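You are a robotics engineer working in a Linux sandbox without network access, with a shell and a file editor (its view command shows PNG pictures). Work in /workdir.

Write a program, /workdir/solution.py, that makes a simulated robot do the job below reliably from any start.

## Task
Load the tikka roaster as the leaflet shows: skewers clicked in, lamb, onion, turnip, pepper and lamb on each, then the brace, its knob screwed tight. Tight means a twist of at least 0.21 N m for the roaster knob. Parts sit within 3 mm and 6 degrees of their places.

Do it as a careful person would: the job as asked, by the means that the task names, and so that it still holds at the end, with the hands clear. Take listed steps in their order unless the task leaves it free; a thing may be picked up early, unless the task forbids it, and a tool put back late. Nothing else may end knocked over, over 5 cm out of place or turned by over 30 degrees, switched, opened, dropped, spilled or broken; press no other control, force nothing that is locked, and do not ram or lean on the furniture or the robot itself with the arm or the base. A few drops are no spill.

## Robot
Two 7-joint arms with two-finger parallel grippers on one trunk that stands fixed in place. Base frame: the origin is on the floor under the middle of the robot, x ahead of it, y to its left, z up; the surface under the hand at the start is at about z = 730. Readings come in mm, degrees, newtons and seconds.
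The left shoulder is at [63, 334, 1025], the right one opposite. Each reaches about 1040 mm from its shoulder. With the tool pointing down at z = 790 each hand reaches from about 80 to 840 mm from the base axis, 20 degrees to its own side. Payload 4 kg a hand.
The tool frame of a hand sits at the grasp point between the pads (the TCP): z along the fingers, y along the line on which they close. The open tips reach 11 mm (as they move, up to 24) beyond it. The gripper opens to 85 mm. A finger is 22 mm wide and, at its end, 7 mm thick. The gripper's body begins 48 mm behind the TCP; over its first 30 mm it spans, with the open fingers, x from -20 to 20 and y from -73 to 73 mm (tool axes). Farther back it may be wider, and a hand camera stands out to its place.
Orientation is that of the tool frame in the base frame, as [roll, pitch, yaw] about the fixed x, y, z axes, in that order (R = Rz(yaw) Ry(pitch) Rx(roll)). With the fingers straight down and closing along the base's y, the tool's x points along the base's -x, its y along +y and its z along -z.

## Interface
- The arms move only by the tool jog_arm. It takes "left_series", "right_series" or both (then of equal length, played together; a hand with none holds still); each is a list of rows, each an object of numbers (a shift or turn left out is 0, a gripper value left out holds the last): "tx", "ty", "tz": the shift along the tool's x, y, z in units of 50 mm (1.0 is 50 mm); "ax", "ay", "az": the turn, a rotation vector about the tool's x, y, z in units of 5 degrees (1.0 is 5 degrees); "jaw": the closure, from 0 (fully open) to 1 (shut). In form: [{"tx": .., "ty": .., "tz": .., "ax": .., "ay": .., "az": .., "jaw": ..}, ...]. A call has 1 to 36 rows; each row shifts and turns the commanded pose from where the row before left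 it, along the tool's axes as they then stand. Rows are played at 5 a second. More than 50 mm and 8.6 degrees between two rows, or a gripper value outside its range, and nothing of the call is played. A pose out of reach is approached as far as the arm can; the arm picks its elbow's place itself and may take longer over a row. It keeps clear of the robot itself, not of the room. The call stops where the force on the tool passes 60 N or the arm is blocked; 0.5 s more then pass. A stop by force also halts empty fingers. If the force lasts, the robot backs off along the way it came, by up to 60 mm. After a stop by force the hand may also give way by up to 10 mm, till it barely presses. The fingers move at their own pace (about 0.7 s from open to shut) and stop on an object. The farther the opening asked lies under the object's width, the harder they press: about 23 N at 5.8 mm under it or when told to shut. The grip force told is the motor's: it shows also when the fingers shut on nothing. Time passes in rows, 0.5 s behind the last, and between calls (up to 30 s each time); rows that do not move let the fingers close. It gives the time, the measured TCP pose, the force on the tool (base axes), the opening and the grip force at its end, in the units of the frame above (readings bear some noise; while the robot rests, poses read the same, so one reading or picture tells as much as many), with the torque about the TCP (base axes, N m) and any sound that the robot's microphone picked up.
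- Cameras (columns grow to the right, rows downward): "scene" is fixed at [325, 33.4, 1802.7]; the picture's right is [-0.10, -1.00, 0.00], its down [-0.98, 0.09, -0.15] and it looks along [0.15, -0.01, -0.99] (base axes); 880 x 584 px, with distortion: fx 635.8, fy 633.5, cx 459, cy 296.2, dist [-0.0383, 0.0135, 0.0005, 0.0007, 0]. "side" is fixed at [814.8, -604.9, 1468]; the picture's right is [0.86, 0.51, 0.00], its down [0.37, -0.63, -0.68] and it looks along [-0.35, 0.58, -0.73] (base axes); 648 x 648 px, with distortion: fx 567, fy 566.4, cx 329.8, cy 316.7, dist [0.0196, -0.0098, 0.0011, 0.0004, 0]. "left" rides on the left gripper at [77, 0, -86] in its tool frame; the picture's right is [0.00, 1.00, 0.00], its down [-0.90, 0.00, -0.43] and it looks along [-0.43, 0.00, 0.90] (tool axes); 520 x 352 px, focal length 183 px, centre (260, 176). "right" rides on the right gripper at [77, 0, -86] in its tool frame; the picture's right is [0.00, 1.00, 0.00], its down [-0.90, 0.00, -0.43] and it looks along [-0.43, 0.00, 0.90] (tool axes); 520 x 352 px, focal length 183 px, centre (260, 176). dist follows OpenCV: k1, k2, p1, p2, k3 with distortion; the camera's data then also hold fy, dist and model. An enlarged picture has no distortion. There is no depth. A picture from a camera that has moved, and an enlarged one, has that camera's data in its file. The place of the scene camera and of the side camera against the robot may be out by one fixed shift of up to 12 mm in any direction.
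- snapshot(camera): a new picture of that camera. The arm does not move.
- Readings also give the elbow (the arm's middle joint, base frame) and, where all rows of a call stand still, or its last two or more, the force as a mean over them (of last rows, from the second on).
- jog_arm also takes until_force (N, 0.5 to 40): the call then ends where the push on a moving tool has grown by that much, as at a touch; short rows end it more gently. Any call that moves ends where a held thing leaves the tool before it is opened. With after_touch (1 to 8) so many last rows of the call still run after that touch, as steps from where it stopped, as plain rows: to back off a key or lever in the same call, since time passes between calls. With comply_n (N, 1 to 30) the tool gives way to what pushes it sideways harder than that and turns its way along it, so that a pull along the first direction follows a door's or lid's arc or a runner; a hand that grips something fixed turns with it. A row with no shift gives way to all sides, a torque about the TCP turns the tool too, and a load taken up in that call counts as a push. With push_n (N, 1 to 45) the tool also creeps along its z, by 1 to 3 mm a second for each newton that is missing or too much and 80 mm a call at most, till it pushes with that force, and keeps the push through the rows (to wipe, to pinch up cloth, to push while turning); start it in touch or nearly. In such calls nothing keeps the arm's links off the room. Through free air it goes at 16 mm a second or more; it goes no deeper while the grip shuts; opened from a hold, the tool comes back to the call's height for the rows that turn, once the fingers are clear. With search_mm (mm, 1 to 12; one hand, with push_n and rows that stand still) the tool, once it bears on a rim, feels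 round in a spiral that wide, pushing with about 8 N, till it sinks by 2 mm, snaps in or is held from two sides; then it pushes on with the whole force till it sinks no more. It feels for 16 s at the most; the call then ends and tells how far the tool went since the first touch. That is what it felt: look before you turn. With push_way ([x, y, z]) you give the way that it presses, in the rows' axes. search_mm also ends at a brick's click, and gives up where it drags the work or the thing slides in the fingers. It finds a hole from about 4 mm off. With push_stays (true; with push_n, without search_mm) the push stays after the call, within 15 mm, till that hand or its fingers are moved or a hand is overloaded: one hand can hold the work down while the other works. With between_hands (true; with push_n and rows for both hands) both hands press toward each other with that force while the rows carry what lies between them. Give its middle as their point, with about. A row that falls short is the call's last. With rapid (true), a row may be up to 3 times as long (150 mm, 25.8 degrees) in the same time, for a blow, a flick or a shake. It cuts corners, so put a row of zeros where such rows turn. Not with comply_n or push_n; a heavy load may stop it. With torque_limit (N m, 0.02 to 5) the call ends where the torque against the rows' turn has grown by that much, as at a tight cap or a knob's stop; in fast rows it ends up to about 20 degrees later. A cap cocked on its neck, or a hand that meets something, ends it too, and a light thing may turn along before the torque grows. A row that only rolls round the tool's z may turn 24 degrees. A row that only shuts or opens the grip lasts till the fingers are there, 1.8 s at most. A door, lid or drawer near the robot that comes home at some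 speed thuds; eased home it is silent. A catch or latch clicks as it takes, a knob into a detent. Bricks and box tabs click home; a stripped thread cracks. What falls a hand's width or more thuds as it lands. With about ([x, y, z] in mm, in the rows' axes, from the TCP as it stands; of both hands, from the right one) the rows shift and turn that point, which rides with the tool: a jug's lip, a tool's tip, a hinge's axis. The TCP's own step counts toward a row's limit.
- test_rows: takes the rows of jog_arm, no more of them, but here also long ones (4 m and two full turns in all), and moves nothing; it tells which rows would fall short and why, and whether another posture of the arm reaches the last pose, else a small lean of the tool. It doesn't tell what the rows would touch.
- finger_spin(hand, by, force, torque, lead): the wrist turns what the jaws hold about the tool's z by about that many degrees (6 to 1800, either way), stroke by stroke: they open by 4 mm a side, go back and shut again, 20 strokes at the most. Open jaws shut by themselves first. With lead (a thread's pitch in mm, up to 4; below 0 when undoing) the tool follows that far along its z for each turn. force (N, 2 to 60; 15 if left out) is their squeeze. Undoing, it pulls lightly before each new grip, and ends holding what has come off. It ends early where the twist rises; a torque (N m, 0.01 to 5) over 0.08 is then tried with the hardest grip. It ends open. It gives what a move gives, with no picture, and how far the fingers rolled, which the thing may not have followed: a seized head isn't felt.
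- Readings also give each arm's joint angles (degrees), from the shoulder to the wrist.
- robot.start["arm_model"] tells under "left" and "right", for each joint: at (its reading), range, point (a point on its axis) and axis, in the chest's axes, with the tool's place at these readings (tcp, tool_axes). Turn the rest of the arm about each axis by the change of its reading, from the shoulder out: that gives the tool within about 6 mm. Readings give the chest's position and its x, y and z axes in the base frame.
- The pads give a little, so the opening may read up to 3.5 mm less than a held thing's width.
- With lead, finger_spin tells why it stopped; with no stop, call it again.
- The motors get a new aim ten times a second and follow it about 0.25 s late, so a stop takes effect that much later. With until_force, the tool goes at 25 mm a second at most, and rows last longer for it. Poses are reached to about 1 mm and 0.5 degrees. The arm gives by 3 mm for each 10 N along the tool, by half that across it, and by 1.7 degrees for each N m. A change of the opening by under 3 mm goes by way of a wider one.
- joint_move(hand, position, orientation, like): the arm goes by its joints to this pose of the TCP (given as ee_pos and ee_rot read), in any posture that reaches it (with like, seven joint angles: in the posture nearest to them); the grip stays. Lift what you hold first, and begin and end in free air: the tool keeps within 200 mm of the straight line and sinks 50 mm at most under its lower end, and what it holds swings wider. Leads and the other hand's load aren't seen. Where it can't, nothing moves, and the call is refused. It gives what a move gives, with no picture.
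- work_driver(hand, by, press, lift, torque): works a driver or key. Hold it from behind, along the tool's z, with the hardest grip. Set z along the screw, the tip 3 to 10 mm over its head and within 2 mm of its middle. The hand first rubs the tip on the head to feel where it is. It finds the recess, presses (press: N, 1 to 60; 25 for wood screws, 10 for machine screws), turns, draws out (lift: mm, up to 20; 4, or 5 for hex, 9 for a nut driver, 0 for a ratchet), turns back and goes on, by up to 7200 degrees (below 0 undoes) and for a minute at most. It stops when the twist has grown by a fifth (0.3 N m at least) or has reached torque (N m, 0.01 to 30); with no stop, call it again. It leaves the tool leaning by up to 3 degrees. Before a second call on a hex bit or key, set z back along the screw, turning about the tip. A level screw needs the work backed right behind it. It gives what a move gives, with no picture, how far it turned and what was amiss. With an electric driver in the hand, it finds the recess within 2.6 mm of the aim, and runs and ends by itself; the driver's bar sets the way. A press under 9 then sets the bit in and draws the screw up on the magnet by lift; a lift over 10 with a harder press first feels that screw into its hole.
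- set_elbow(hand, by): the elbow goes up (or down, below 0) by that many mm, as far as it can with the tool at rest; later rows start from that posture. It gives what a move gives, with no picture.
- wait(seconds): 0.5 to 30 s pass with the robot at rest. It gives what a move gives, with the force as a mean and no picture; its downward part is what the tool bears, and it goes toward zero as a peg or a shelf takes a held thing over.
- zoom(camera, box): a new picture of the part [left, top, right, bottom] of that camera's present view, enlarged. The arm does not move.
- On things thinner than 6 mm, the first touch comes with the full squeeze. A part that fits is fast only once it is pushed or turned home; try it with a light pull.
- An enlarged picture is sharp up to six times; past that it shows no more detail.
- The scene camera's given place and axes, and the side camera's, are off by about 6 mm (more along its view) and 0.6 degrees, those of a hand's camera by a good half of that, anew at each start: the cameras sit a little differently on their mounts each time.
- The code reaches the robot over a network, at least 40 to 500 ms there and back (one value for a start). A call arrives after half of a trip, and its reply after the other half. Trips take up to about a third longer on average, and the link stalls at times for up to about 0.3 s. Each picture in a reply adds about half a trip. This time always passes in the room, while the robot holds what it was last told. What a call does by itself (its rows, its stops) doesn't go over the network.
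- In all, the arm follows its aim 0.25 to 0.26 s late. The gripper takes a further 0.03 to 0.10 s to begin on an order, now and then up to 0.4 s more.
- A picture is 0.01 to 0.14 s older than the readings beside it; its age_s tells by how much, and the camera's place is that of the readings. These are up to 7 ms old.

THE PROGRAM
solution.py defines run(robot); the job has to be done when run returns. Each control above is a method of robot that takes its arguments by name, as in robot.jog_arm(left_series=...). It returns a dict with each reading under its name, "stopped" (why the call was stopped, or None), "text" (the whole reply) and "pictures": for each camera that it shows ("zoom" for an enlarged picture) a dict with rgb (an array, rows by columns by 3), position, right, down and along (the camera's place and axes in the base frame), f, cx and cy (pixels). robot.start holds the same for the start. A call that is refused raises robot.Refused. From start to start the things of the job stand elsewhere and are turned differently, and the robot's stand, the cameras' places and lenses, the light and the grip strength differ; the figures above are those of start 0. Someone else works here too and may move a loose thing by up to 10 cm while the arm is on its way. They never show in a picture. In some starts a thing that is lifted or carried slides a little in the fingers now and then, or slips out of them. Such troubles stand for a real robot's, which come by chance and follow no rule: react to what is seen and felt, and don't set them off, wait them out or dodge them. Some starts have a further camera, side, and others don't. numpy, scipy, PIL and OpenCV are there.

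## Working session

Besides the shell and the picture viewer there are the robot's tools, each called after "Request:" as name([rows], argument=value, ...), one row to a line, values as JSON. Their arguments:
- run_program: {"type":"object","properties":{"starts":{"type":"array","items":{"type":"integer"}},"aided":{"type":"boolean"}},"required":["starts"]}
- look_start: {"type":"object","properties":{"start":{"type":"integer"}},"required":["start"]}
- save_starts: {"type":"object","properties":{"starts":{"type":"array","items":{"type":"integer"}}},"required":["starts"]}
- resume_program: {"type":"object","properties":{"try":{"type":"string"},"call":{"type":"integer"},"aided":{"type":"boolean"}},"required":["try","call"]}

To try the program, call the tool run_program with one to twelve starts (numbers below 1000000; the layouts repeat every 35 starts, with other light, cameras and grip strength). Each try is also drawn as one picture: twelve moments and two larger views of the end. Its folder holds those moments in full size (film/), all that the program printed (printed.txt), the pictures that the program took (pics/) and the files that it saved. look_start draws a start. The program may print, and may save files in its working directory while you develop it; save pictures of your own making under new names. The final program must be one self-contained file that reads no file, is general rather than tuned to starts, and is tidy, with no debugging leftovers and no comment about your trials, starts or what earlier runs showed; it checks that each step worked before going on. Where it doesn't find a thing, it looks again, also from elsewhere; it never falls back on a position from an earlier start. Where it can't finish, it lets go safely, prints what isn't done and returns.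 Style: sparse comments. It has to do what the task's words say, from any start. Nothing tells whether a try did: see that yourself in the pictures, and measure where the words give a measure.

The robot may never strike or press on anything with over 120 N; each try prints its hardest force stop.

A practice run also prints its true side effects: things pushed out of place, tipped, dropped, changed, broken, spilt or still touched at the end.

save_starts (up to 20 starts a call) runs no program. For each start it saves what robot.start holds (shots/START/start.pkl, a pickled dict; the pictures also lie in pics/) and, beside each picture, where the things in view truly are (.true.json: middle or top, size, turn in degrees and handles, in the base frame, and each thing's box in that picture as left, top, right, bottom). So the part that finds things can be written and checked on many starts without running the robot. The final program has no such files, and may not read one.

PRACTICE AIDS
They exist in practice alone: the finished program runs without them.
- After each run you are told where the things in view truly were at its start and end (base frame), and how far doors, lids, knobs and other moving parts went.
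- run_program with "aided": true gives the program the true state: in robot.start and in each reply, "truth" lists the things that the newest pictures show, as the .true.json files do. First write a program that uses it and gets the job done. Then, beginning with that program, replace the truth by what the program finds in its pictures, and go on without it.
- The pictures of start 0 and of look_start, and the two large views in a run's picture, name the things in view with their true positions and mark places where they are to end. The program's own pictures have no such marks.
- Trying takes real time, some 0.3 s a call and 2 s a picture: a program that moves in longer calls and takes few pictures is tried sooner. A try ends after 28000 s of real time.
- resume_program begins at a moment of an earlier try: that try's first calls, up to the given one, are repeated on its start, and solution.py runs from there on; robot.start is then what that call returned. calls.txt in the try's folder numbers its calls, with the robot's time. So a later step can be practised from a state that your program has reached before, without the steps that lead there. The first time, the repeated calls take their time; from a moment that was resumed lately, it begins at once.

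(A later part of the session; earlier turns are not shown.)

```bash
cd /workdir && grep -B12 -A8 'arm was b' runs/033_start11/log.txt | cut -c1-220; cat src/a_core.py | sed -n '/^class Kinematics/,$p'; cat src/c_things.py | sed -n '1,20p;/^def find_wall/,$p'
```

```text
 545.7  286   picking skewer cost 11.46 l [428.1 -38.8 757.1] h-167 t-16 open 20 held [-68.5  -0.   37.1] skew 0  3.7s
 573.2  288   swing l [392.9  92.6 979.2] h-167 t-16 dq 103 off 1 dt 27.5
 575.0  292   locate skewer True [502.4 -22.5 739.2] d [ 0.1 -0.2 -1.2] lean 93 [0.68]  pic 109
 575.0  292   picking skewer cost 10.67 l [428.6 -38.4 757. ] h-168 t-15 open 20 held [-68.5  -0.   36.5] skew 0  6.2s
 590.6  295   locate skewer True [502.1 -22.5 740.2] d [-0.4 -0.   1. ] lean 92 [0.73]  pic 110
 590.6  295   picking skewer cost 9.33 l [404.6 -43.5 756.9] h-168 t-14 open 20 held [-92.9   0.   39.8] skew 0  4.8s
 605.5  299    jog_arm | stopped in row 6 (left hand): touch [405.9 -42.3 756. ] F [ 0.1 -0.9  0.3]
 606.5  300   at grip off [ 0.1  1.  -0.7]
 607.9  301   grasp skewer w 4.9 F 34.6 force [-2.  -0.7  0.4]
 611.6  302 REFUSED joint_move it found no way there; nothing moved {'position': array([ 505.,   96., 1064.]), 'like': array([  11.,   32.,  -61.,  139.,  119.,   92., -147.])} [ 31.7  31.4 -34.2  84.2  33.7  68.3  94.2]
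 611.6  302   route [0.3, 0.3] end 2.2 [ 32.  31. -34.  84.  34.  68.  94.] [  11.   32.  -61.  139.  119.   92. -147.] 0.4s
 619.2  304   swing l [ 420.   80. 1100.] h-45 t-0 dq 111 off 5 dt 7.6
 623.1  305    joint_move | stopped (left hand): the arm was blocked (upper arm on something outside) [ 454.1  153.8 1047.2] F [-0.5 -0.2 -0.8]
 623.1  305   route [0.1, 0.2] end 2.2 [-34.  24. -82. 100.  34.  64. -34.] [  11.   32.  -61.  139.  119.   92. -147.] 0.4s
 626.6  307   swing l [ 560.   80. 1100.] h-0 t25 dq 31 off 3 dt 3.5
 632.5  309   swing l [ 504.7   96.1 1063.9] h-3 t78 dq 83 off 2 dt 5.9
 632.5  309   watching 0.7 r [ 620.9 -101.8 1125. ] h-120 t-45 holder [ 504.6   96.7 1063.8] h-3 t78
 639.0  312   swing r [ 620.9 -101.8 1125. ] h-120 t-45 dq 92 off 0 dt 6.5
 645.3  315   swing r [ 350. -380. 1010.] h0 t0 dq 98 off 8 dt 6.3
 645.3  315   follow skewer 2 SLID d [ 0.3 -0.   5.7] turn [ 0.  -0.9  0. ] []  pic 112
 653.5  317   roaster q 0.00 [617.5  88.4] d [0. 0.] 0.0 pic 113
class Kinematics:
    UPPER, FORE, HAND = 420.8, 314.4, 309.5
    SWIVELS = np.arange(-60, 61, 10.0)

    def __init__(self, side, chest):
        self.side = side
        self.shoulder = np.array(chest) + [60, 330 * side, 0]
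        self.signs = np.array([-side, 1, side, 1, side, 1, side])

    def forward(self, q):
        a = np.moveaxis(q * self.signs, -1, 0)
        upper = spin(2, a[0]) @ spin(1, a[1]) @ spin(2, a[2])
        fore = upper @ spin(1, a[3])
        R = fore @ spin(2, a[4]) @ spin(1, a[5]) @ spin(2, a[6] + 180)
        elbow = self.shoulder + self.UPPER * upper[..., 2]
        wrist = elbow + self.FORE * fore[..., 2]
        return elbow, wrist, frame(wrist + self.HAND * R[..., 2], R)

    def postures(self, T):
        """Joint angles for each elbow swivel and both wrist folds: (..., postures, 7)."""
        w = T[..., None, :3, 3] - self.HAND * T[..., None, :3, 2] - self.shoulder
        d, a, b = norm(w, axis=-1), self.UPPER, self.FORE
        bend = np.degrees(np.arccos(np.clip((d * d - a * a - b * b) / (2 * a * b), -1, 1)))
        lift = np.degrees(np.arccos(np.clip((d * d + a * a - b * b) / (2 * a * d), -1, 1)))
        aim = spin(2, bearing(w)) @ spin(1, np.degrees(np.arccos(w[..., 2] / d)))
        upper = aim @ spin(2, self.SWIVELS) @ spin(1, -lift)
        wrist = np.swapaxes(upper @ spin(1, bend), -1, -2) @ T[..., None, :3, :3] @ spin(2, 180)
        q = np.stack(np.broadcast_arrays(*zyz(upper), bend, *zyz(wrist)), -1)
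        folded = q * [1, 1, 1, 1, 1, -1, 1] + [0, 0, 0, 0, 180, 0, 180]
        return (np.concatenate([q, folded], -2) * self.signs + 180) % 360 - 180

    def strain(self, q):
        """About 0 for an easy posture, over 1 near a joint limit or a singularity."""
        a = np.abs(np.moveaxis(q, -1, 0))
        terms = [over(a[4], 135) / 28, over(a[6], 140) / 24, over(55, a[3]) / 30, over(a[3], 128) / 8,
                 over(20, a[3]) / 4, over(32, a[5]) / 18, over(a[5], 95) / 15 + over(a[5], 110) / 2,
                 over(22, a[1]) / 14, a[2] / 200]
        return sum(t * t for t in terms)


# Colours and the counter's fixtures

COUNTER, COUNTER_REACH = np.array([590.0, 110.0, TABLE]), (380, 520)
THIRDS = spin(2, np.array([0, 120, 240]))
ALL_ROUND = spin(2, np.arange(0, 360, 15))
SOCKETS = THIRDS @ np.array([56.0, 0, 0])
DISH, RIM, BOSS, COLLAR, SHOULDER, STUD, ROD = 4.5, 22.0, 19.2, 32.6, 152.0, 170.0, 133.5
LEAFLET = np.array([[0, 210, 0], [0, -210, 0], [0, -210, 297], [0, 210, 297]]) @ spin(1, 30).T
STAND = np.array([[25, 78, 0], [-25, 78, 0], [-25, -78, 0], [25, -78, 0]], float)


def coloured(name, log):
    red, yellow, green, light = hues(log)
    return {"lamb": lambda: (red > 0.33) & (yellow > -0.15) & (np.abs(yellow - 0.8 * red + 0.38) > 0.085),
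            "onion": lambda: (green < -0.1) & (yellow < np.minimum(0.16 - 0.45 * red, 0.04)) & (light > -1.1),
            "turnip": lambda: (green > 0.075) & (np.abs(red) < 0.115) & (light > -0.95),
            "pepper": lambda: red < -0.25,
            "wood": lambda: (np.abs(red - 0.2) < 0.1) & (green > 0.05) & (yellow > 0.22),
def find_wall(shots):
    points = grid(COUNTER + [0, 470, 0], (350, 200), 2)
    return match_flat(shots, line([-300, 0, 0], [300, 0, 0], 150), points, np.arange(-4, 4.1, 0.25))[0]


def find_leaflet(shots):
    points = grid(COUNTER + [220, -60, 6], (130, 400), 2)
    foot = match_flat(shots, line(*LEAFLET[:2], 100), points, np.arange(-6, 6.1, 0.5))[0][0]
    poses = foot @ frame(grid(np.zeros(3), (15, 200), 3).reshape(-1, 3))
    scores = edge_score(shots, polygon(LEAFLET, 12), poses, 2.5)
    return poses[scores.argmax()], scores.max()


def find_stands(shots, centre, reach):
    points = grid(centre + 18 * UP, reach, 2)
    wood = spread_over(colour_share("wood", shots, points), disc(16))
    matches = match_flat(shots, polygon(STAND, 3), points, np.arange(0, 180, 3), np.minimum(wood, 0.25) - 0.25)
    return [pose for pose, score in matches if score > 0.5]


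def seen_from(pose, shot):
    """Where the eye is in the frame of a pose."""
    return (shot.eye - pose[:3, 3]) @ pose[:3, :3]
```

```bash
cd /workdir; ls; ls src dev runs | head -150; cmp solution.py dev/solution_032_clean.py && echo same; wc -l src/*
```

```text
__pycache__
build.sh
dev
log.txt
pics
runs
shots
solution.py
src
start0
v
dev:
c0.py
e1.py
e2.py
e25.py
e26.py
e27.py
e3.py
e30.py
e31.py
e32.py
e33.py
e4.py
e5.py
e6.py
ed.py
f1.py
fake.py
fin.py
fit0.py
fit1.py
fit2.py
gl.py
gl2.py
h1.py
k0.py
k1.py
k3.py
k4.py
k5.py
k6.py
k7.py
k8.py
k9.py
kc.py
kc2.py
knob.py
knob2.py
l1.py
l2.py
last.sh
lg.sh
lib0.py
off.py
ov.sh
plain.py
rod.py
rod10.py
rod2.py
rod3.py
rod4.py
rod5.py
rod6.py
rod7.py
rod8.py
rod9.py
s1.py
s10.py
s11.py
s12.py
s13.py
s14.py
s15.py
s16.py
s17.py
s18.py
s19.py
s2.py
s20.py
s21.py
s22.py
s23.py
s24.py
s25.py
s26.py
s27.py
s3.py
s30.py
s31.py
s32.py
s33.py
s34.py
s35.py
s36.py
s37.py
s38.py
s4.py
s5.py
s6.py
s7.py
s8.py
s9.py
solution_032_clean.py
src_018
src_019
src_021
src_022
src_023
src_024
src_026
src_027
src_028
src_029
src_031
src_032
src_033
sum.py
t1.py
t2.py
t3.py
t4.py
t5.py
t6.py
t7.py
t8.py
t_cal.py
truthtab.py
u1.pkl
u1.py
u10.py
u11.py
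u12.py
u13.py
u14.py
u15.py
u16.py
u17.py
u18.py
u19.py
u2.py
u20.py
u21.py
u3.py
u4.py
u5.py
u6.py
u7.py
u7a.pkl
u7b.pkl
u8.py
u9.py
util.py
w1.py
x_collect.py

runs:
003_start3
004_start3
005_start3
006_start3
same
   139 src/a_core.py
   326 src/b_shot.py
    88 src/c_things.py
   562 src/d_parts.py
   268 src/e_scene.py
   167 src/f_arm.py
   254 src/g_plan.py
   526 src/h_job.py
   171 src/x_dev.py
  2501 total
```

```bash
cd /workdir; cat src/g_plan.py
```

```text
# Choosing grips, seats and routes

SAFE, HOVER = TABLE + 185, TABLE + 220
FAR = 25.0


def gaps(poses, boxes, obstacles):
    """The least distance, up to FAR, between boxes set at each of the poses and the balls."""
    flat = poses.reshape(-1, 4, 4).astype(np.float32)
    least = np.full(len(flat), FAR)
    low, high = boxes[:, 0].min(0) - FAR - 12, boxes[:, 1].max(0) + FAR + 12
    for first in range(0, len(flat), 200):
        some = flat[first:first + 200]
        local = (obstacles[:, :3].astype(np.float32) - some[:, None, :3, 3]) @ some[:, :3, :3]
        i, j = np.nonzero(((local > low) & (local < high)).all(-1))
        beyond = np.abs(local[i, j, None] - boxes.mean(1)) - np.ptp(boxes, axis=1) / 2
        distance = norm(np.maximum(beyond, 0), axis=-1) + np.minimum(beyond.max(-1), 0)
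        np.minimum.at(least, first + i, distance.min(1) - obstacles[j, 3])
    return least.reshape(poses.shape[:-2])


def crowding(gap):
    return (over(6, gap) / 3) ** 2 + over(FAR, gap) / 80


def extremities(opening, part=None, held=None):
    """Corners of the hand and of its load, in the tool frame."""
    hand = box_corners(hand_boxes(opening)).reshape(-1, 3)
    if part is None:
        return hand
    load = apply(held, part.hulls.reshape(-1, 3))
    return np.concatenate([np.broadcast_to(hand, load.shape[:-2] + hand.shape), load], -2)


def raised(tools, corners, way=UP, level=HOVER):
    """The tool poses, moved along a way until all corners are above a level."""
    short = level - apply(tools, corners)[..., 2].min(-1)
    return shifted(tools, (over(short, 0) / way[..., 2])[..., None] * way)


def between(a, b, count):
    """Poses from a to b, which are turned alike."""
    return a + np.linspace(0, 1, count).reshape((-1,) + (1,) * a.ndim) * (b - a)


def viewpoint(target, R, ahead, height, aside=0.0):
    """Tool poses at a height from which the camera sees a target so many degrees ahead of straight down."""
    camera = R @ MOUNT[:3, 3]
    forward = unit(np.cross(UP, R[..., 1]))
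    drop = (height + camera[..., 2] - target[..., 2])[..., None]
    eye = target + drop * (UP - np.tan(np.radians(ahead))[..., None] * forward) + aside * R[..., 1]
    return frame(eye - camera, R)


class Planner:
    """Rates ways to move; a cost under 1 is easy, over 10 is hardly possible."""

    def __init__(self, scene, arms):
        self.scene, self.arms = scene, arms
        self.detour = 5  # the cost of putting a part down to take it anew

    def other(self, arm):
        return self.arms[self.arms[0] is arm]

    def other_arm_gap(self, arm, wrist, tools):
        hand = np.linspace(tools[..., :3, 3], wrist, 3)
        return norm(hand[..., None, :] - self.other(arm).stance, axis=-1).min((0, -1))

    def posture_cost(self, arm, postures):
        elbow, wrist, tools = arm.kinematics.forward(postures)
        elbow_gap = self.scene.wall_gap(elbow)
        terms = [over(140, elbow_gap) / 40 + over(100, elbow_gap) / 8, over(90, self.scene.wall_gap(wrist)) / 15,
                 over(170, elbow[..., 1] * arm.side) / 80, over(220, wrist[..., 0]) / 50,
                 over(225, self.other_arm_gap(arm, wrist, tools)) / 12, postures[..., 5] < 0]
        return arm.kinematics.strain(postures) + sum(term ** 2 for term in terms)

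    def ease(self, arm, path):
        """Postures at the first of a path's poses (its first axis), and their costs along all of it."""
        postures = arm.kinematics.postures(path)
        cost = self.posture_cost(arm, postures).max(0) + (over(np.ptp(postures, axis=0).max(-1), 70) / 30) ** 2
        return postures[0], cost + np.abs(postures[0] - arm.joints).max(-1) / 400

    def clearance(self, tools, opening, obstacles):
        boxes = hand_boxes(opening)
        corners = apply(tools, box_corners(boxes).reshape(-1, 3))
        flat = np.minimum(self.scene.wall_gap(corners).min(-1) + 2, corners[..., 80:, 2].min(-1) - BOARD)
        return np.minimum(gaps(tools, boxes, obstacles), flat)

    def route_cost(self, arm, start, end):
        """The cost of going straight by the joints between postures."""
        on_way = np.linspace(*np.broadcast_arrays(start, end), 13)
        elbow, wrist, tools = arm.kinematics.forward(on_way)
        corners = apply(tools, extremities(arm.opening, arm.load, arm.load and arm.load.held))
        at = tools[..., :3, 3]
        terms = [over(SAFE, corners[..., 2].min(-1)) / 8, over(np.minimum(at[0], at[-1])[..., 2] - at[..., 2], 35) / 8,
                 over(norm(at - between(at[0], at[-1], 13), axis=-1), 130) / 30]
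        for room in (self.scene.wall_gap(corners).min(-1), self.scene.wall_gap(elbow) - 80,
                     self.scene.wall_gap(wrist) - 55, self.other_arm_gap(arm, wrist, tools) - 190, at[..., 0] - 175,
                     gaps(tools, hand_boxes(arm.opening), self.scene.furniture()[::3])):
            terms.append(over(np.minimum(np.minimum(room[0], room[-1]), FAR), room) / 6)
        return sum(term ** 2 for term in terms).max(0) + np.abs(end - start).max(-1) / 400

    def stations(self, arm):
        """Easy postures in the open to pass through, with their costs."""
        at = grid(np.array([490, 150 * arm.side, HOVER + 150]), (70, 70), 140)
        poses = frame(at[:, :, None, None], down(np.arange(0, 360, 45)[:, None], np.array([0, 25])))
        postures = arm.kinematics.postures(poses)[..., ::2, :].reshape(-1, 7)
        cost = self.posture_cost(arm, postures)
        fair = np.flatnonzero(cost <= max(2, np.percentile(cost, 3)))
        fair = fair[::len(fair) // 120 + 1]
        return postures[fair], cost[fair] + 0.3

    def route(self, arm, path, roundabout=False):
        """Postures that lead to the start of a path, by way of one or two in the open if need be."""
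        ends, end_cost = self.ease(arm, path)
        fair = np.argsort(end_cost)[:5]
        ends, end_cost = ends[fair], end_cost[fair]
        direct = end_cost + self.route_cost(arm, arm.joints, ends) + 100 * roundabout
        routes = [(direct.min(), [ends[direct.argmin()]])]
        if direct.min() > end_cost[0] + 1:
            stops, cost = self.stations(arm)
            there = cost + self.route_cost(arm, arm.joints, stops)
            onward = cost[:, None] + end_cost + self.route_cost(arm, stops[:, None], ends)
            end, onward = ends[onward.argmin(1)], onward.min(1)
            i = (there + onward - cost).argmin()
            routes.append((there[i] + onward[i] - cost[i], [stops[i], end[i]]))
            first, last = np.argsort(there)[:10], np.argsort(onward)[:10]
            total = there[first, None] + self.route_cost(arm, stops[first, None], stops[last]) + onward[last]
            i, j = np.unravel_index(total.argmin(), total.shape)
            routes.append((total[i, j], [stops[first[i]], stops[last[j]], end[last[j]]]))
        return min(routes, key=lambda route: route[0])[1]

    def grips(self, part, handle, skew, extra):
        """Ways to take a part: the opening, the paths (hover, near, grip), the part in the hand, and the costs."""
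        poses = part.pose @ frame(R=part.turns)
        R = poses[:, None, :3, :3] @ skew @ down(0, np.array(list(part.tilts), float))
        turn, tilt, floor = np.nonzero(((R[..., 2, 2] < -0.45) & (np.abs(R[..., 2, 1]) < 0.62))[..., None]
                                       & np.ones(len(part.floors), bool))
        if not len(turn):
            return
        poses, R, floors = poses[turn], R[turn, tilt], np.array(part.floors)[floor] + part.clearance
        handle = apply(poses, handle[None])[:, 0]
        across = np.clip(-12 * R[:, 2, 0], -part.off_centre, part.off_centre)
        span = part.span(frame(R=skew.T))
        obstacles, roofed = self.scene.obstacles(part), self.scene.roaster.roofs(part.at)
        for margin, cost in part.margins.items():
            opening = span + margin
            lowest = -11 * np.abs(R[:, 2, 0]) - across * R[:, 2, 0] - (opening / 2 + 6) * np.abs(R[:, 2, 1])
            depth = np.maximum(fingertip(span) + (floors - handle[:, 2] - lowest) / -R[:, 2, 2], 8)
            grip = frame(handle - across[:, None] * R[..., 0] - depth[:, None] * R[..., 2], R)
            held = inverse(grip) @ poses
            near = shifted(grip, 48 * (-R[..., 2] if roofed else unit(UP - R[:, 2, 1:2] * R[..., 1])))
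            cost = cost + np.array(list(part.tilts.values()))[tilt] + extra
            cost += (over(depth, 21) / 2.5) ** 2 + (part.vagueness > 5) * over(depth, 12) / 3 + (R[:, 2, 1] / 0.35) ** 2
            cost += crowding(self.clearance(between(near, grip, 4), opening, obstacles).min(0))
            cost += np.minimum((over(1, gaps(grip, hand_boxes(opening), part.bumps)) / 2.5) ** 2, 4)
            for missed in self.scene.missed(part):
                cost += 3 * (R[..., 1] @ missed[:3, 1]) ** 4 * np.maximum(R[..., 2] @ missed[:3, 2], 0) ** 4
            fair = np.flatnonzero(cost < 20)
            for way in (np.broadcast_to(UP, (len(fair), 3)), -R[fair, :, 2]) if len(fair) else ():
                hover = raised(near[fair], extremities(opening, part, held[fair]), way)
                rising = between(hover, near[fair], 9)
                gap = np.minimum(self.clearance(rising, opening + 10, obstacles),
                                 gaps(rising @ held[fair], part.box[None], obstacles)).min(0)
                yield opening, np.array([hover, near[fair], grip[fair]]), held[fair], cost[fair] + crowding(gap) / 2

    def options(self, part, hold, keen):
        for opening, paths, held, cost in self.grips(part, *hold):
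            for arm in self.arms:
                turn = norm(paths[0, :, :3, :3] - arm.tool[:3, :3], axis=(1, 2))
                total = cost + self.ease(arm, paths)[1].min(-1) + keen * (2 if arm.resting else np.minimum(2 * turn, 1))
                for i in np.flatnonzero(total < 25):
                    yield Plan(total[i], arm=arm, opening=opening, path=paths[:, i], held=held[i], handle=hold[0])

    def picking(self, part, goal, keen=0.2):
        """The best arm and grip for a part; relay tells that it has to be put down on the way.
        keen is what it costs to turn a hand, or to call on one that rests."""
        best, known = Plan(np.inf, risk=np.inf, relay=True), {}
        for hold in part.holds:
            if best.cost < hold[2] + 1:
                continue
            for plan in sorted(self.options(part, hold, keen), key=lambda plan: plan.cost):
                if plan.cost >= best.cost:
                    break
                way = plan.arm, *plan.held[:3, 2].round(2), *plan.handle
                if way not in known:
                    known[way] = self.placing(plan.arm, part, plan.held, goal).cost
                plan.relay = known[way] > self.detour or self.scene.roaster.roofs(part.at)
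                plan.risk, plan.cost = plan.cost + min(known[way], 5), plan.cost + min(known[way], self.detour)
                best = min(best, plan, key=lambda plan: plan.cost)
        return best

    def placing(self, arm, part, held, goal):
        """The best seat for a part held like this, the way there (look, over, above, low), and the height to let go."""
        seated = goal.base.pose @ goal.seats @ inverse(held)
        R, span = seated[:, :3, :3], part.span(held)
        corners = extremities(span, part, held)
        tilt = np.degrees(np.arctan2(R[:, 2, 0], -R[:, 2, 2]))
        ahead = np.clip(np.clip(tilt - 12, -5, 32), tilt - 55, tilt + 10)
        look = raised(viewpoint(goal.base.at + RIM * UP, R, ahead, HOVER), corners)
        above = shifted(seated, (goal.rise + part.leeway) * UP)
        way = np.array([look, raised(above, corners, level=SAFE + 5), above, shifted(seated, goal.slack / 2 * UP)])
        cost = goal.costs + self.ease(arm, way)[1].min(-1) + (R[:, 2, 1] / 0.35) ** 2
        cost -= norm(seated[:, :2, 3] - arm.kinematics.shoulder[:2], axis=-1) / 1000 - 0.7
        fair = np.argsort(cost)[:24]
        obstacles = self.scene.obstacles(part)
        cost = cost[fair] + crowding(self.clearance(between(way[0, fair], way[1, fair], 3), span, obstacles).min(0) - 8)
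        heights = np.linspace(goal.rise + 12, 0, int(goal.rise / 8) + 3)
        lowered = shifted(seated[fair, None], heights[:, None] * UP)
        gap = np.minimum.accumulate(self.clearance(lowered, span + 9, obstacles), 1)
        total = cost[:, None] + crowding(gap) + (heights / 90) ** 2 + 100 * (heights > goal.slack)
        i, j = np.unravel_index(total.argmin(), total.shape)
        path = np.array([*way[:3, fair[i]], lowered[i, j]])
        return Plan(total[i, j], seat=goal.seats[fair[i]], height=heights[j], path=path)

    def resting(self, arm, part):
        """The best way to put a load down; a place counts by how well the part can be taken from it again."""
        goals, in_hand, tried = self.scene.resting_places(part), part.pose, []
        for _ in range(8):
            plan, goal = min(((self.placing(arm, part, part.held, goal), goal) for goal in goals),
                             key=lambda pair: pair[0].cost)
            goal.shun(plan.seat)
            part.pose = goal.base.pose @ plan.seat
            onward = self.picking(part, self.scene.roaster.goal(part), 0)
            tried.append((plan.cost + min(onward.cost + 4 * onward.relay, 14), plan))
            if part.origin is not None or onward.cost < 8 and not onward.relay:
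                break
        part.pose = in_hand
        return min(tried, key=lambda pair: pair[0])[1]

    def view_cost(self, arm, poses):
        room = self.clearance(poses, arm.opening, self.scene.furniture())
        return self.ease(arm, poses[None])[1].min(-1) + crowding(room - 15)

    def best_view(self, arm, poses, cost=0.0):
        return poses[(cost + self.view_cost(arm, poses)).argmin()]

    def watching(self, arm, holder):
        """Where a hand's camera sees the other hand's load from beside, about along the line on which it is gripped."""
        R = down(np.arange(0, 360, 15)[:, None, None], np.array([-45, -30, -15, 0, 30, 45, 60])[:, None])
        sight = R @ MOUNT[:3, :3] @ unit(np.array([[x, y, 1] for x in (-0.7, 0, 0.7) for y in (-0.4, -0.1)]))[..., None]
        poses = frame(holder.load.middle - 320 * sight[..., 0] - R @ MOUNT[:3, 3], R).reshape(-1, 4, 4)
        lowest = apply(poses, extremities(arm.opening))[..., 2].min(-1)
        cost = 3 * (1 - np.abs(sight.reshape(-1, 3) @ holder.tool[:3, 1])) + (over(SAFE + 10, lowest) / 5) ** 2
        cost += self.view_cost(arm, poses)
        return Plan(cost.min(), path=poses[cost.argmin()][None])


class Plan:
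    def __init__(self, cost, **details):
        self.cost = cost
        self.__dict__.update(details)
```

```bash
cd /workdir; cat src/h_job.py
```

```text
# The job

TILES = [[0, 0, 312, 211], [208, 0, 520, 211]]
SURVEY_SHIFTS = [(0, 0), (50, -80), (-40, 30), (70, 40)]
TIGHT = 0.3


class Unfinished(Exception):
    """The job can't be carried on."""


class Job:
    def __init__(self, robot):
        readings = dict(robot.start)
        self.arms = [Arm(robot, readings, name) for name in ("right", "left")]
        self.scene = Scene(wall=frame(self.arms[1].kinematics.shoulder + [0, 150, 0]))
        self.roaster = self.scene.roaster
        self.planner = Planner(self.scene, self.arms)
        self.surveys, self.screwed, self.entering, self.lost = 0, 0, None, None
        self.troubles = Setback, robot.Refused, ValueError, IndexError, cv2.error

    # Moving

    def withdraw(self, arm):
        """Brings a hand up to hovering height, by the way it went down."""
        legs = [(pose, step) for pose, step in zip(arm.way_out, (12, 40)) if pose[2, 3] > arm.tool[2, 3] + 3]
        arm.way_out = []
        if legs:
            arm.move(*legs)
        free = raised(arm.tool, extremities(arm.opening, arm.load, arm.load and arm.load.held))
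        if free[2, 3] > arm.tool[2, 3] + 15:
            arm.move((free, 25))

    def go(self, arm, path):
        """Takes a hand to the start of a path by its joints; while that is refused, it moves on into the open."""
        self.withdraw(arm)
        for roundabout in (False, True) * 3:
            *stops, end = self.planner.route(arm, path, roundabout)
            try:
                if arm.load and arm.load.firm and not stops and np.abs(end - arm.joints).max() < 80:
                    arm.glide(end)
                for posture in stops:
                    arm.swing(arm.kinematics.forward(posture)[2], posture)
                if np.abs(end - arm.joints).max() > 24:
                    arm.swing(path[0], end)
                elif norm(arm.tool - path[0]) > 0.5:
                    arm.move((path[0], 45))
                return
            except arm.robot.Refused:
                if roundabout:
                    toward = np.array([490, 150 * arm.side, HOVER + 220]) - arm.tool[:3, 3]
                    arm.jog((shifted(arm.tool, np.clip(toward, -90, 110)), 35))
        arm.move((path[0], 35))

    def park(self, arm):
        if not arm.resting:
            self.go(arm, arm.rest[None])

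    def travel(self, arm, path):
        if self.surveys or arm.name == "left":
            self.park(self.planner.other(arm))
        self.go(arm, path)

    # Looking

    def photograph(self):
        """Wide and enlarged pictures of the whole counter, from other places each time."""
        shift = SURVEY_SHIFTS[self.surveys % len(SURVEY_SHIFTS)]
        wide, tiles = [], []
        for arm, y in zip(self.arms, (-130, 270)):
            shots = []
            for x, tilt in ((370, 0), (570, 25)):
                self.travel(arm, frame([x + shift[0], y + shift[1], TABLE + 280], down(0, tilt))[None])
                if arm.opening < 80:
                    arm.set_opening(OPEN)
                shots += [arm.look(box=box) for box in (None, *TILES)]
            if not self.surveys:
                arm.camera.balance(shots, grid(np.array([380, 100, TABLE]), (110, 330), 8))
            wide += shots[::3]
            tiles += [shot for shot in shots if shot not in wide]
        self.surveys += 1
        return wide, tiles

    def take_stock(self, wide, tiles):
        """Lists the parts afresh; only fallen ones, which are hard to make out from afar, are kept in mind."""
        known = self.scene.parts
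        self.scene.parts = [part for kind in dict.fromkeys(self.roaster.lacking()) for part in distinct(
            self.scene.search(kind, tiles) + [part for part in known if type(part) is FALLEN.get(kind)])]
        points = grid(np.array([430, 60, TABLE]), (130, 300), 4)
        self.scene.bare = points, colour_share("bare", wide, points)

    def get_to_know(self):
        for _ in SURVEY_SHIFTS:
            wide, tiles = self.photograph()
            (wall, wall_seen), (leaflet, leaflet_seen) = find_wall(wide[2:]), find_leaflet(wide)
            if wall_seen > 0.4 and leaflet_seen > 0.4 and self.roaster.find(wide):
                break
        else:
            raise Unfinished("the roaster and its leaflet weren't found")
        self.scene.wall, self.scene.leaflet = wall, leaflet
        for arm in self.arms[::-1]:
            self.calibrate(arm)
        self.scene.wall, self.scene.leaflet = find_wall(wide[2:])[0], find_leaflet(wide)[0]
        self.take_stock(wide, tiles)

    def look_round(self, arm, point, radius):
        """Pictures of a place from four sides."""
        shots = []
        for turn, tilt, aside in ((-60, 5, 90), (0, 45, -70), (0, 22, 0), (60, 5, -90)):
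            turned, more = (a.ravel() for a in np.meshgrid(np.arange(-60, 61, 15), np.arange(-20, 31, 10)))
            R = down(bearing(point - arm.kinematics.shoulder) + turn + turned, tilt + more)
            poses = viewpoint(point, R, tilt + more - 14, HOVER + 15, aside)
            self.travel(arm, self.planner.best_view(arm, poses, (turned / 80) ** 2 + (more / 25) ** 2)[None])
            if arm.opening < 80:
                arm.set_opening(OPEN)
            shots.append(arm.look(point, radius))
        return shots

    def calibrate(self, arm):
        """Finds how the hand's camera sits on its mount, from several views of the empty roaster."""
        for _ in range(4):
            if self.roaster.calibrate(arm.camera, self.look_round(arm, self.roaster.at + 25 * UP, 125)):
                return
            shot = arm.look()
            self.scene.mask(shot, loaded=False)
            if not self.roaster.find([shot]):
                self.roaster.find(self.photograph()[0])
        raise Unfinished(f"the {arm.name} camera couldn't be set by the roaster")

    def see_roaster(self, arm):
        """Brings the roaster's place up to date; returns the picture, or None if it had been moved."""
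        shot = arm.look_past_load(self.roaster.at + 30 * UP, 125)
        if self.roaster.refit(shot, [4, 2.5, 1.5, 1]):
            return None if self.roaster.find_turn([shot], 1, 0.2) else shot
        if isinstance(arm.load, Skewer) and self.roaster.hidden_in(shot):
            return shot
        for _ in range(3):
            if self.scene.find_roaster([arm.look_past_load()]):
                return None
            arm.move((self.planner.best_view(arm, shifted(arm.tool, 70 * ALL_ROUND[..., 0] + 20 * UP)), 40))
        raise Setback("the roaster is out of sight")

    def see_load(self, arm, view):
        """Looks how a hand's load sits in its fingers."""
        part, watcher = arm.load, self.planner.other(arm)
        plan = self.planner.watching(watcher, arm) if view is BESIDE else None
        if view is BLIND or plan and plan.cost > 8:
            return
        shots = [arm.look(part.middle, part.radius)]
        if plan:
            self.go(watcher, plan.path)
            shots.append(watcher.look(part.middle, part.radius + 30))
            shots[-1].hide(apply(arm.tool, box_corners(hand_boxes(arm.opening))))
            self.park(watcher)
        part.follow(arm.tool, shots)
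        arm.play([{}])

    def look_again(self, kind, point):
        """Searches the neighbourhood of a point afresh for parts of a kind."""
        point = np.clip(point, COUNTER - [240, 300, -15], COUNTER + [130, 220, 15])
        shots = self.look_round(self.arms[int(point[1] > self.roaster.at[1])], point, 170)
        self.see_dish(shots)
        found = self.scene.search(kind, shots, point, 230)
        self.scene.parts = found + [part for part in self.scene.parts
                                    if not (isinstance(part, kind) and any(part.beside(new) for new in found))]

    def choose(self, kind):
        """The next part of a kind; an awkward one goes first, while there is a choice of places for it."""
        needed = self.roaster.lacking().count(kind)
        self.scene.parts = [part for part in self.scene.parts if isinstance(part, tuple(self.roaster.lacking()))]
        for again in range(2 * len(SURVEY_SHIFTS)):
            known = sorted((part for part in self.scene.parts if isinstance(part, kind)), key=self.scene.doubt)
            known = [part for part in known[:needed] if self.scene.doubt(part) < (1.5 if again > 1 else 0.8)]
            if len(known) == needed or known and (self.lost is None or again > 1):
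                self.lost = None
                return max(known, key=lambda part: lean(part.pose) / 90 + self.roaster.holds(part.at)
                           - 2 * self.scene.doubt(part))
            if again == 0 and self.lost is not None:
                self.look_again(kind, self.lost)
            elif again % 3 == 2:
                self.look_again(kind, self.roaster.at)
            else:
                wide, tiles = self.photograph()
                self.see_dish(wide)
                self.take_stock(wide, tiles)
        raise Unfinished(f"no {kind.kind} was found")

    def lose(self, part):
        self.scene.parts.remove(part)
        self.lost = part.middle

    def see_dish(self, shots):
        """Checks by its rim that the roaster still stands where it stood."""
        before = self.roaster.pose
        rim = placed(before, self.roaster.outline(UP)[:72])
        shots = [shot for shot in shots if np.isfinite(views_of([shot], rim[:, :3], 1.4)).mean() > 0.5]
        if shots and edge_score(shots, rim, np.eye(4), 3) < 0.35:
            self.scene.find_roaster(shots)

    # Taking

    def examine(self, plan, part):
        """Two close views of a part, the second from above the grip."""
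        arm, hover = plan.arm, plan.path[0]
        ways, far = ALL_ROUND[..., 0], 80 + 8 * part.vagueness
        aside = self.planner.best_view(arm, shifted(hover, far * ways), 2 - 2 * np.abs(ways @ hover[:3, 1]))
        self.travel(arm, np.array([aside, *plan.path]))
        if arm.opening < 60:
            arm.set_opening(70)
        shots = [arm.look(part.middle, max(part.radius, 75))]
        arm.move((hover, 40))
        self.see_dish([arm.look()])
        return shots + [arm.look(part.middle, max(part.radius, 75))]

    def locate(self, part, shots):
        before = part.pose
        if not part.locate(self.scene, shots):
            part.pose = before
            self.lose(part)
            raise Setback(f"the {part.kind} isn't where it was seen")

    def plan_pick(self, part, keen):
        plan = self.planner.picking(part, self.roaster.goal(part), keen)
        if plan.risk > 16 + 2 * len(self.scene.missed(part)):
            raise Setback(f"there is no safe grip on the {part.kind}")
        return plan

    def pick(self, part):
        grip = np.zeros((4, 4))
        try:
            plan = self.plan_pick(part, 0.2)
            grip = plan.path[2]
            shots = self.examine(plan, part)
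            self.locate(part, shots)
            plan = self.plan_pick(part, 0.5)
            for _ in range(2):
                arm, grip = plan.arm, plan.path[2]
                self.travel(arm, plan.path)
                arm.way_out = [plan.path[1], plan.path[0]]
                arm.move((plan.path[1], 35), opening=plan.opening, until_force=5 if plan.risk > 10 else None)
                shots.append(arm.look(part.middle, part.radius))
                self.locate(part, shots)
                plan = self.plan_pick(part, 3)
                if plan.arm is arm and norm(turn_between(arm.tool, plan.path[1])) < 18:
                    self.take(arm, part, plan)
                    return plan
            raise Setback(f"the way the {part.kind} lies is unclear")
        except Setback:
            self.scene.misses.append((type(part)(part.pose), grip))
            raise

    def take(self, arm, part, plan):
        _, near, grip = plan.path
        out = unit((near - grip)[:3, 3])
        if arm.distance_to(near) > 2 or abs(arm.opening - plan.opening) > 3:
            arm.move((near, 10), opening=plan.opening)
        part.handle, part.lay = plan.handle, part.pose[:3, :3]
        part.pose = grip @ plan.held
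        overlap = fingertip(part.width) - apply(plan.held, part.handle[None])[0, 2]
        spare, further = max(part.thin * overlap, 4), 5 * (part.thin and overlap < 12)
        free = arm.jog((shifted(grip, 28 * out), 5), until_force=4) and arm.jog((shifted(grip, 5 * out), 4), until_force=4)
        if not (free and arm.jog((shifted(grip, -further * out), 1.5), until_force=3.5)):
            early = over((arm.tool - grip)[:3, 3] @ out, spare)
            if early > part.vagueness:
                raise Setback(f"a finger met something beside the {part.kind}")
            part.pose = shifted(part.pose, early * out)
            arm.move((shifted(arm.tool, (fingertip(part.width) - fingertip(plan.opening) + 0.4) * out), 2))
        arm.grasp(part)
        if type(part) is Brace and self.scene.puck is None and part.at[2] > TABLE + 15:
            self.grip_deeper(arm, part, plan.opening)
        if type(part) is Skewer and part.origin is None and self.click(arm, arm.tool):
            arm.release(9)
            self.scene.parts.remove(part)
            self.roaster.add(part, inverse(self.roaster.pose) @ part.pose)
            raise Setback("this skewer stood in a socket and only had to be clicked in")
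        self.withdraw(arm)

    def grip_deeper(self, arm, brace, opening):
        """Draws the brace out past the edge of its puck, where the fingers can reach below it."""
        start = arm.tool
        out = 17 * unit((apply(brace.pose, brace.handle[None])[0] - brace.at) * [1, 1, 0])
        drawn = shifted(start, out)
        deep = shifted(drawn, -12 * UP)
        room = self.planner.clearance(deep, opening, self.scene.obstacles(brace))
        self.scene.puck = brace.pose
        if room < 6:
            return
        arm.move((shifted(start, 2.5 * UP), 2.5), (shifted(drawn, 2.5 * UP), 6), (shifted(drawn, 0.5 * UP), 1))
        arm.release(opening - brace.width)
        arm.jog((deep, 1.5), until_force=3.5)
        arm.way_out = [shifted(pose, out) for pose in arm.way_out]
        arm.grasp(brace)

    # Fitting

    def put_down(self, arm):
        part = arm.load
        self.see_load(arm, part.views[-1])
        plan = self.planner.resting(arm, part)
        if plan.cost > 25:
            self.park(arm)
            return self.let_go(arm)
        _, over_it, above, low = plan.path
        self.travel(arm, plan.path[1:])
        arm.way_out = [above, over_it]
        arm.move((above, 30))
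        arm.align(above)
        arm.jog((shifted(low, 8 * UP), 5), (shifted(low, -4 * UP), 1.5), until_force=3.5)
        arm.move((shifted(arm.tool, UP), 2))
        arm.release(12)
        self.withdraw(arm)

    def let_go(self, arm):
        """Lowers the load straight down till something bears it, and leaves it there."""
        part, arm.way_out = arm.load, [arm.tool]
        lowest = apply(arm.tool, extremities(arm.opening, part, part.held))[:, 2].min()
        arm.jog((shifted(arm.tool, (TABLE - 3 - lowest) * UP), 5), until_force=3.5)
        arm.release(12)
        self.lose(part)
        self.withdraw(arm)

    @staticmethod
    def click(arm, seated):
        """Pushes a skewer home; returns whether it snapped in or bears a light pull."""
        arm.heard = ""
        arm.jog((shifted(seated, -10 * UP), 1.2), until_force=12)
        home = arm.tool[2, 3] - seated[2, 3] < 3.5
        return "snap" in arm.heard or home and not arm.jog((shifted(arm.tool, 7 * UP), 0.7), until_force=3)

    def enter(self, arm, part, goal, seated, height):
        """Lowers a part onto its seat; returns whether it got far enough to be let go."""
        def at(height):
            return shifted(seated, height * UP)

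        if isinstance(part, Skewer):
            return arm.jog((at(goal.rise + 5), 4), until_force=5) and self.click(arm, seated)
        if isinstance(part, Piece):
            if arm.jog((at(goal.rise + 3), 5), (at(goal.rise - 16), 2), until_force=4):
                arm.jog((at(height), 5), until_force=6)
            return arm.tool[2, 3] - seated[2, 3] < goal.rise - 11
        arm.jog((at(goal.rise + 3), 4), (at(-10), 1.2), until_force=4 if isinstance(part, Brace) else 12)
        return arm.tool[2, 3] - seated[2, 3] < max(goal.slack, 1.5)

    def bring(self, arm, plan, goal, view, nudge):
        """Carries the load to just above its seat; returns the tool's pose at the seat, or None if the plan is stale."""
        part = arm.load

        def aim():
            seated = self.roaster.pose @ plan.seat @ inverse(part.held)
            seated = shifted(seated, nudge * unit(np.cross(UP, seated[:3, 1])))
            above = shifted(seated, (goal.rise + part.leeway) * UP)
            arm.way_out = [above, raised(above, extremities(arm.opening, part, part.held), level=SAFE + 5)]
            return seated

        self.travel(arm, plan.path)
        planned = part.held
        self.see_load(arm, view)
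        if norm(turn_between(planned, part.held)) > 10 or self.see_roaster(arm) is None:
            return None
        aim()
        if isinstance(part, Skewer):
            arm.move((arm.way_out[1], 35))
            if not arm.jog((arm.way_out[0], 5), until_force=5):
                raise Setback("something stands in the skewer's way")
        else:
            arm.move((arm.way_out[1], 35), (arm.way_out[0], 25))
        if view is OWN and part.firm:
            self.see_load(arm, view)
        shot = arm.look_past_load(self.roaster.at + 30 * UP, 125)
        if not self.roaster.hidden_in(shot) and not self.roaster.refit(shot, [2.5, 1.5, 1]):
            goal.shun(plan.seat)
            return None
        seated = aim()
        arm.align(arm.way_out[0])
        return seated

    def place(self, arm):
        part = arm.load
        goal, misses = self.roaster.goal(part), 0
        for _ in range(len(part.nudges) + 3):
            view = part.views[min(misses, len(part.views) - 1)]
            if view is BLIND:
                part.held = part.gripped
            plan = self.planner.placing(arm, part, part.held, goal)
            if plan.cost > 14 or misses == len(part.nudges):
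                break
            self.entering = arm, part, plan
            try:
                seated = self.bring(arm, plan, goal, view, part.nudges[misses])
            except Setback:
                if not arm.holding:
                    raise
                goal.shun(plan.seat)
                continue
            if seated is None:
                continue
            if self.enter(arm, part, goal, seated, plan.height):
                arm.release(9)
                if not self.confirm():
                    raise Setback(f"the {part.kind} doesn't show in its place")
                return
            print(f"The {part.kind} didn't go in; looking again.")
            self.withdraw(arm)
            misses += 1
        raise Setback(f"the {part.kind} couldn't be fitted from this grip")

    def confirm(self):
        """Looks whether the part last brought to the roaster sits there."""
        arm, part, plan = self.entering
        last_seen = part.pose
        self.withdraw(arm)
        if norm(turn_between(arm.tool, plan.path[0])) > 30:
            self.travel(arm, plan.path[:1])
        for aside in (0, 50, -50):
            arm.move((plan.path[0] @ frame([0, aside, 0]), 40), opening=70)
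            shot = self.see_roaster(arm) or self.see_roaster(arm)
            part.pose = self.roaster.pose @ plan.seat
            seated = shot is not None and part.shows(shot)
            if seated:
                break
        self.entering = None
        if seated:
            self.scene.parts.remove(part)
            self.roaster.add(part, plan.seat)
        else:
            part.pose = last_seen
            self.lose(part)
        return seated

    def tighten(self, knob):
        """Takes the knob on its stud from straight above and spins it down till the twist is reached."""
        held, goal = frame(16.5 * UP, spin(0, 180)), self.roaster.goal(knob)
        plans = {arm: self.planner.placing(arm, knob, held, goal) for arm in self.arms}
        arm = min(plans, key=lambda arm: plans[arm].cost + arm.resting)
        self.travel(arm, plans[arm].path)
        if self.see_roaster(arm) is None:
            raise Setback("the roaster has been moved")
        knob.pose = self.roaster.pose @ plans[arm].seat
        grip = knob.pose @ inverse(held)
        arm.way_out = [shifted(grip, 30 * UP)]
        arm.move((arm.way_out[0], 30), opening=50)
        arm.align(arm.way_out[0])
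        if not arm.jog((grip, 3), until_force=4):
            raise Setback("a finger met something beside the knob")
        self.roaster.knob, self.lost = None, knob.at  # it counts as lost unless the fingers find it
        arm.grasp(knob)
        self.roaster.knob, arm.load = knob, None
        for _ in range(6):
            stopped = arm.call("finger_spin", hand=arm.name, by=1800, force=15, torque=TIGHT, lead=1.25)["stopped"]
            if stopped:
                break
        self.screwed += (grip - arm.tool)[2, 3]
        arm.set_opening(50)
        if "torque" not in (stopped or "") or self.screwed < 2:
            raise Setback("the knob didn't come tight")
        self.withdraw(arm)
        self.roaster.tight = True

    def recover(self):
        """Leaves both hands empty and lifted."""
        for arm in self.arms:
            if arm.load and arm.holding:
                self.entering = None
                self.withdraw(arm)
                self.put_down(arm)
            elif arm.load:
                if not self.entering or isinstance(arm.load, Skewer):
                    self.entering = None
                    self.lose(arm.load)
                arm.release(12)
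            self.withdraw(arm)
        if self.entering:
            self.confirm()

    def advance(self):
        if self.roaster.knob:
            return self.tighten(self.roaster.knob)
        plan = self.pick(self.choose(self.roaster.lacking()[0]))
        if plan.relay:
            self.put_down(plan.arm)
        else:
            self.place(plan.arm)

    def carry_out(self):
        self.get_to_know()
        setbacks = 0
        while self.roaster.lacking():
            left, self.planner.detour = len(self.roaster.lacking()), min(5 + 1.5 * setbacks, 11)
            try:
                self.recover()
                if setbacks % 4 == 3:
                    self.see_dish(self.photograph()[0])
                self.advance()
            except self.troubles as trouble:
                print(f"Trying again: {trouble}.")
            setbacks = 0 if len(self.roaster.lacking()) < left else setbacks + 1
            if setbacks > 15:
                raise Unfinished(f"the next {self.roaster.lacking()[0].kind} couldn't be fitted")

    def stand_back(self):
        """Lets go of whatever is held and takes both hands out of the way."""
        def attempt(step, *arguments):
            try:
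                step(*arguments)
            except self.troubles as trouble:
                print(f"While standing back: {trouble}.")

        for _ in range(2):
            attempt(self.recover)
        for arm in self.arms:
            if arm.load:
                attempt(self.let_go, arm)
            attempt(self.park, arm)


def run(robot):
    job = Job(robot)
    try:
        job.carry_out()
    except Exception as reason:
        print(f"Stopped: {reason}.")
    job.stand_back()
    lacking = [kind.kind for kind in job.roaster.lacking()]
    print("Not done: " + ", ".join(lacking) if lacking else "The roaster is loaded and its knob is tight.")
```

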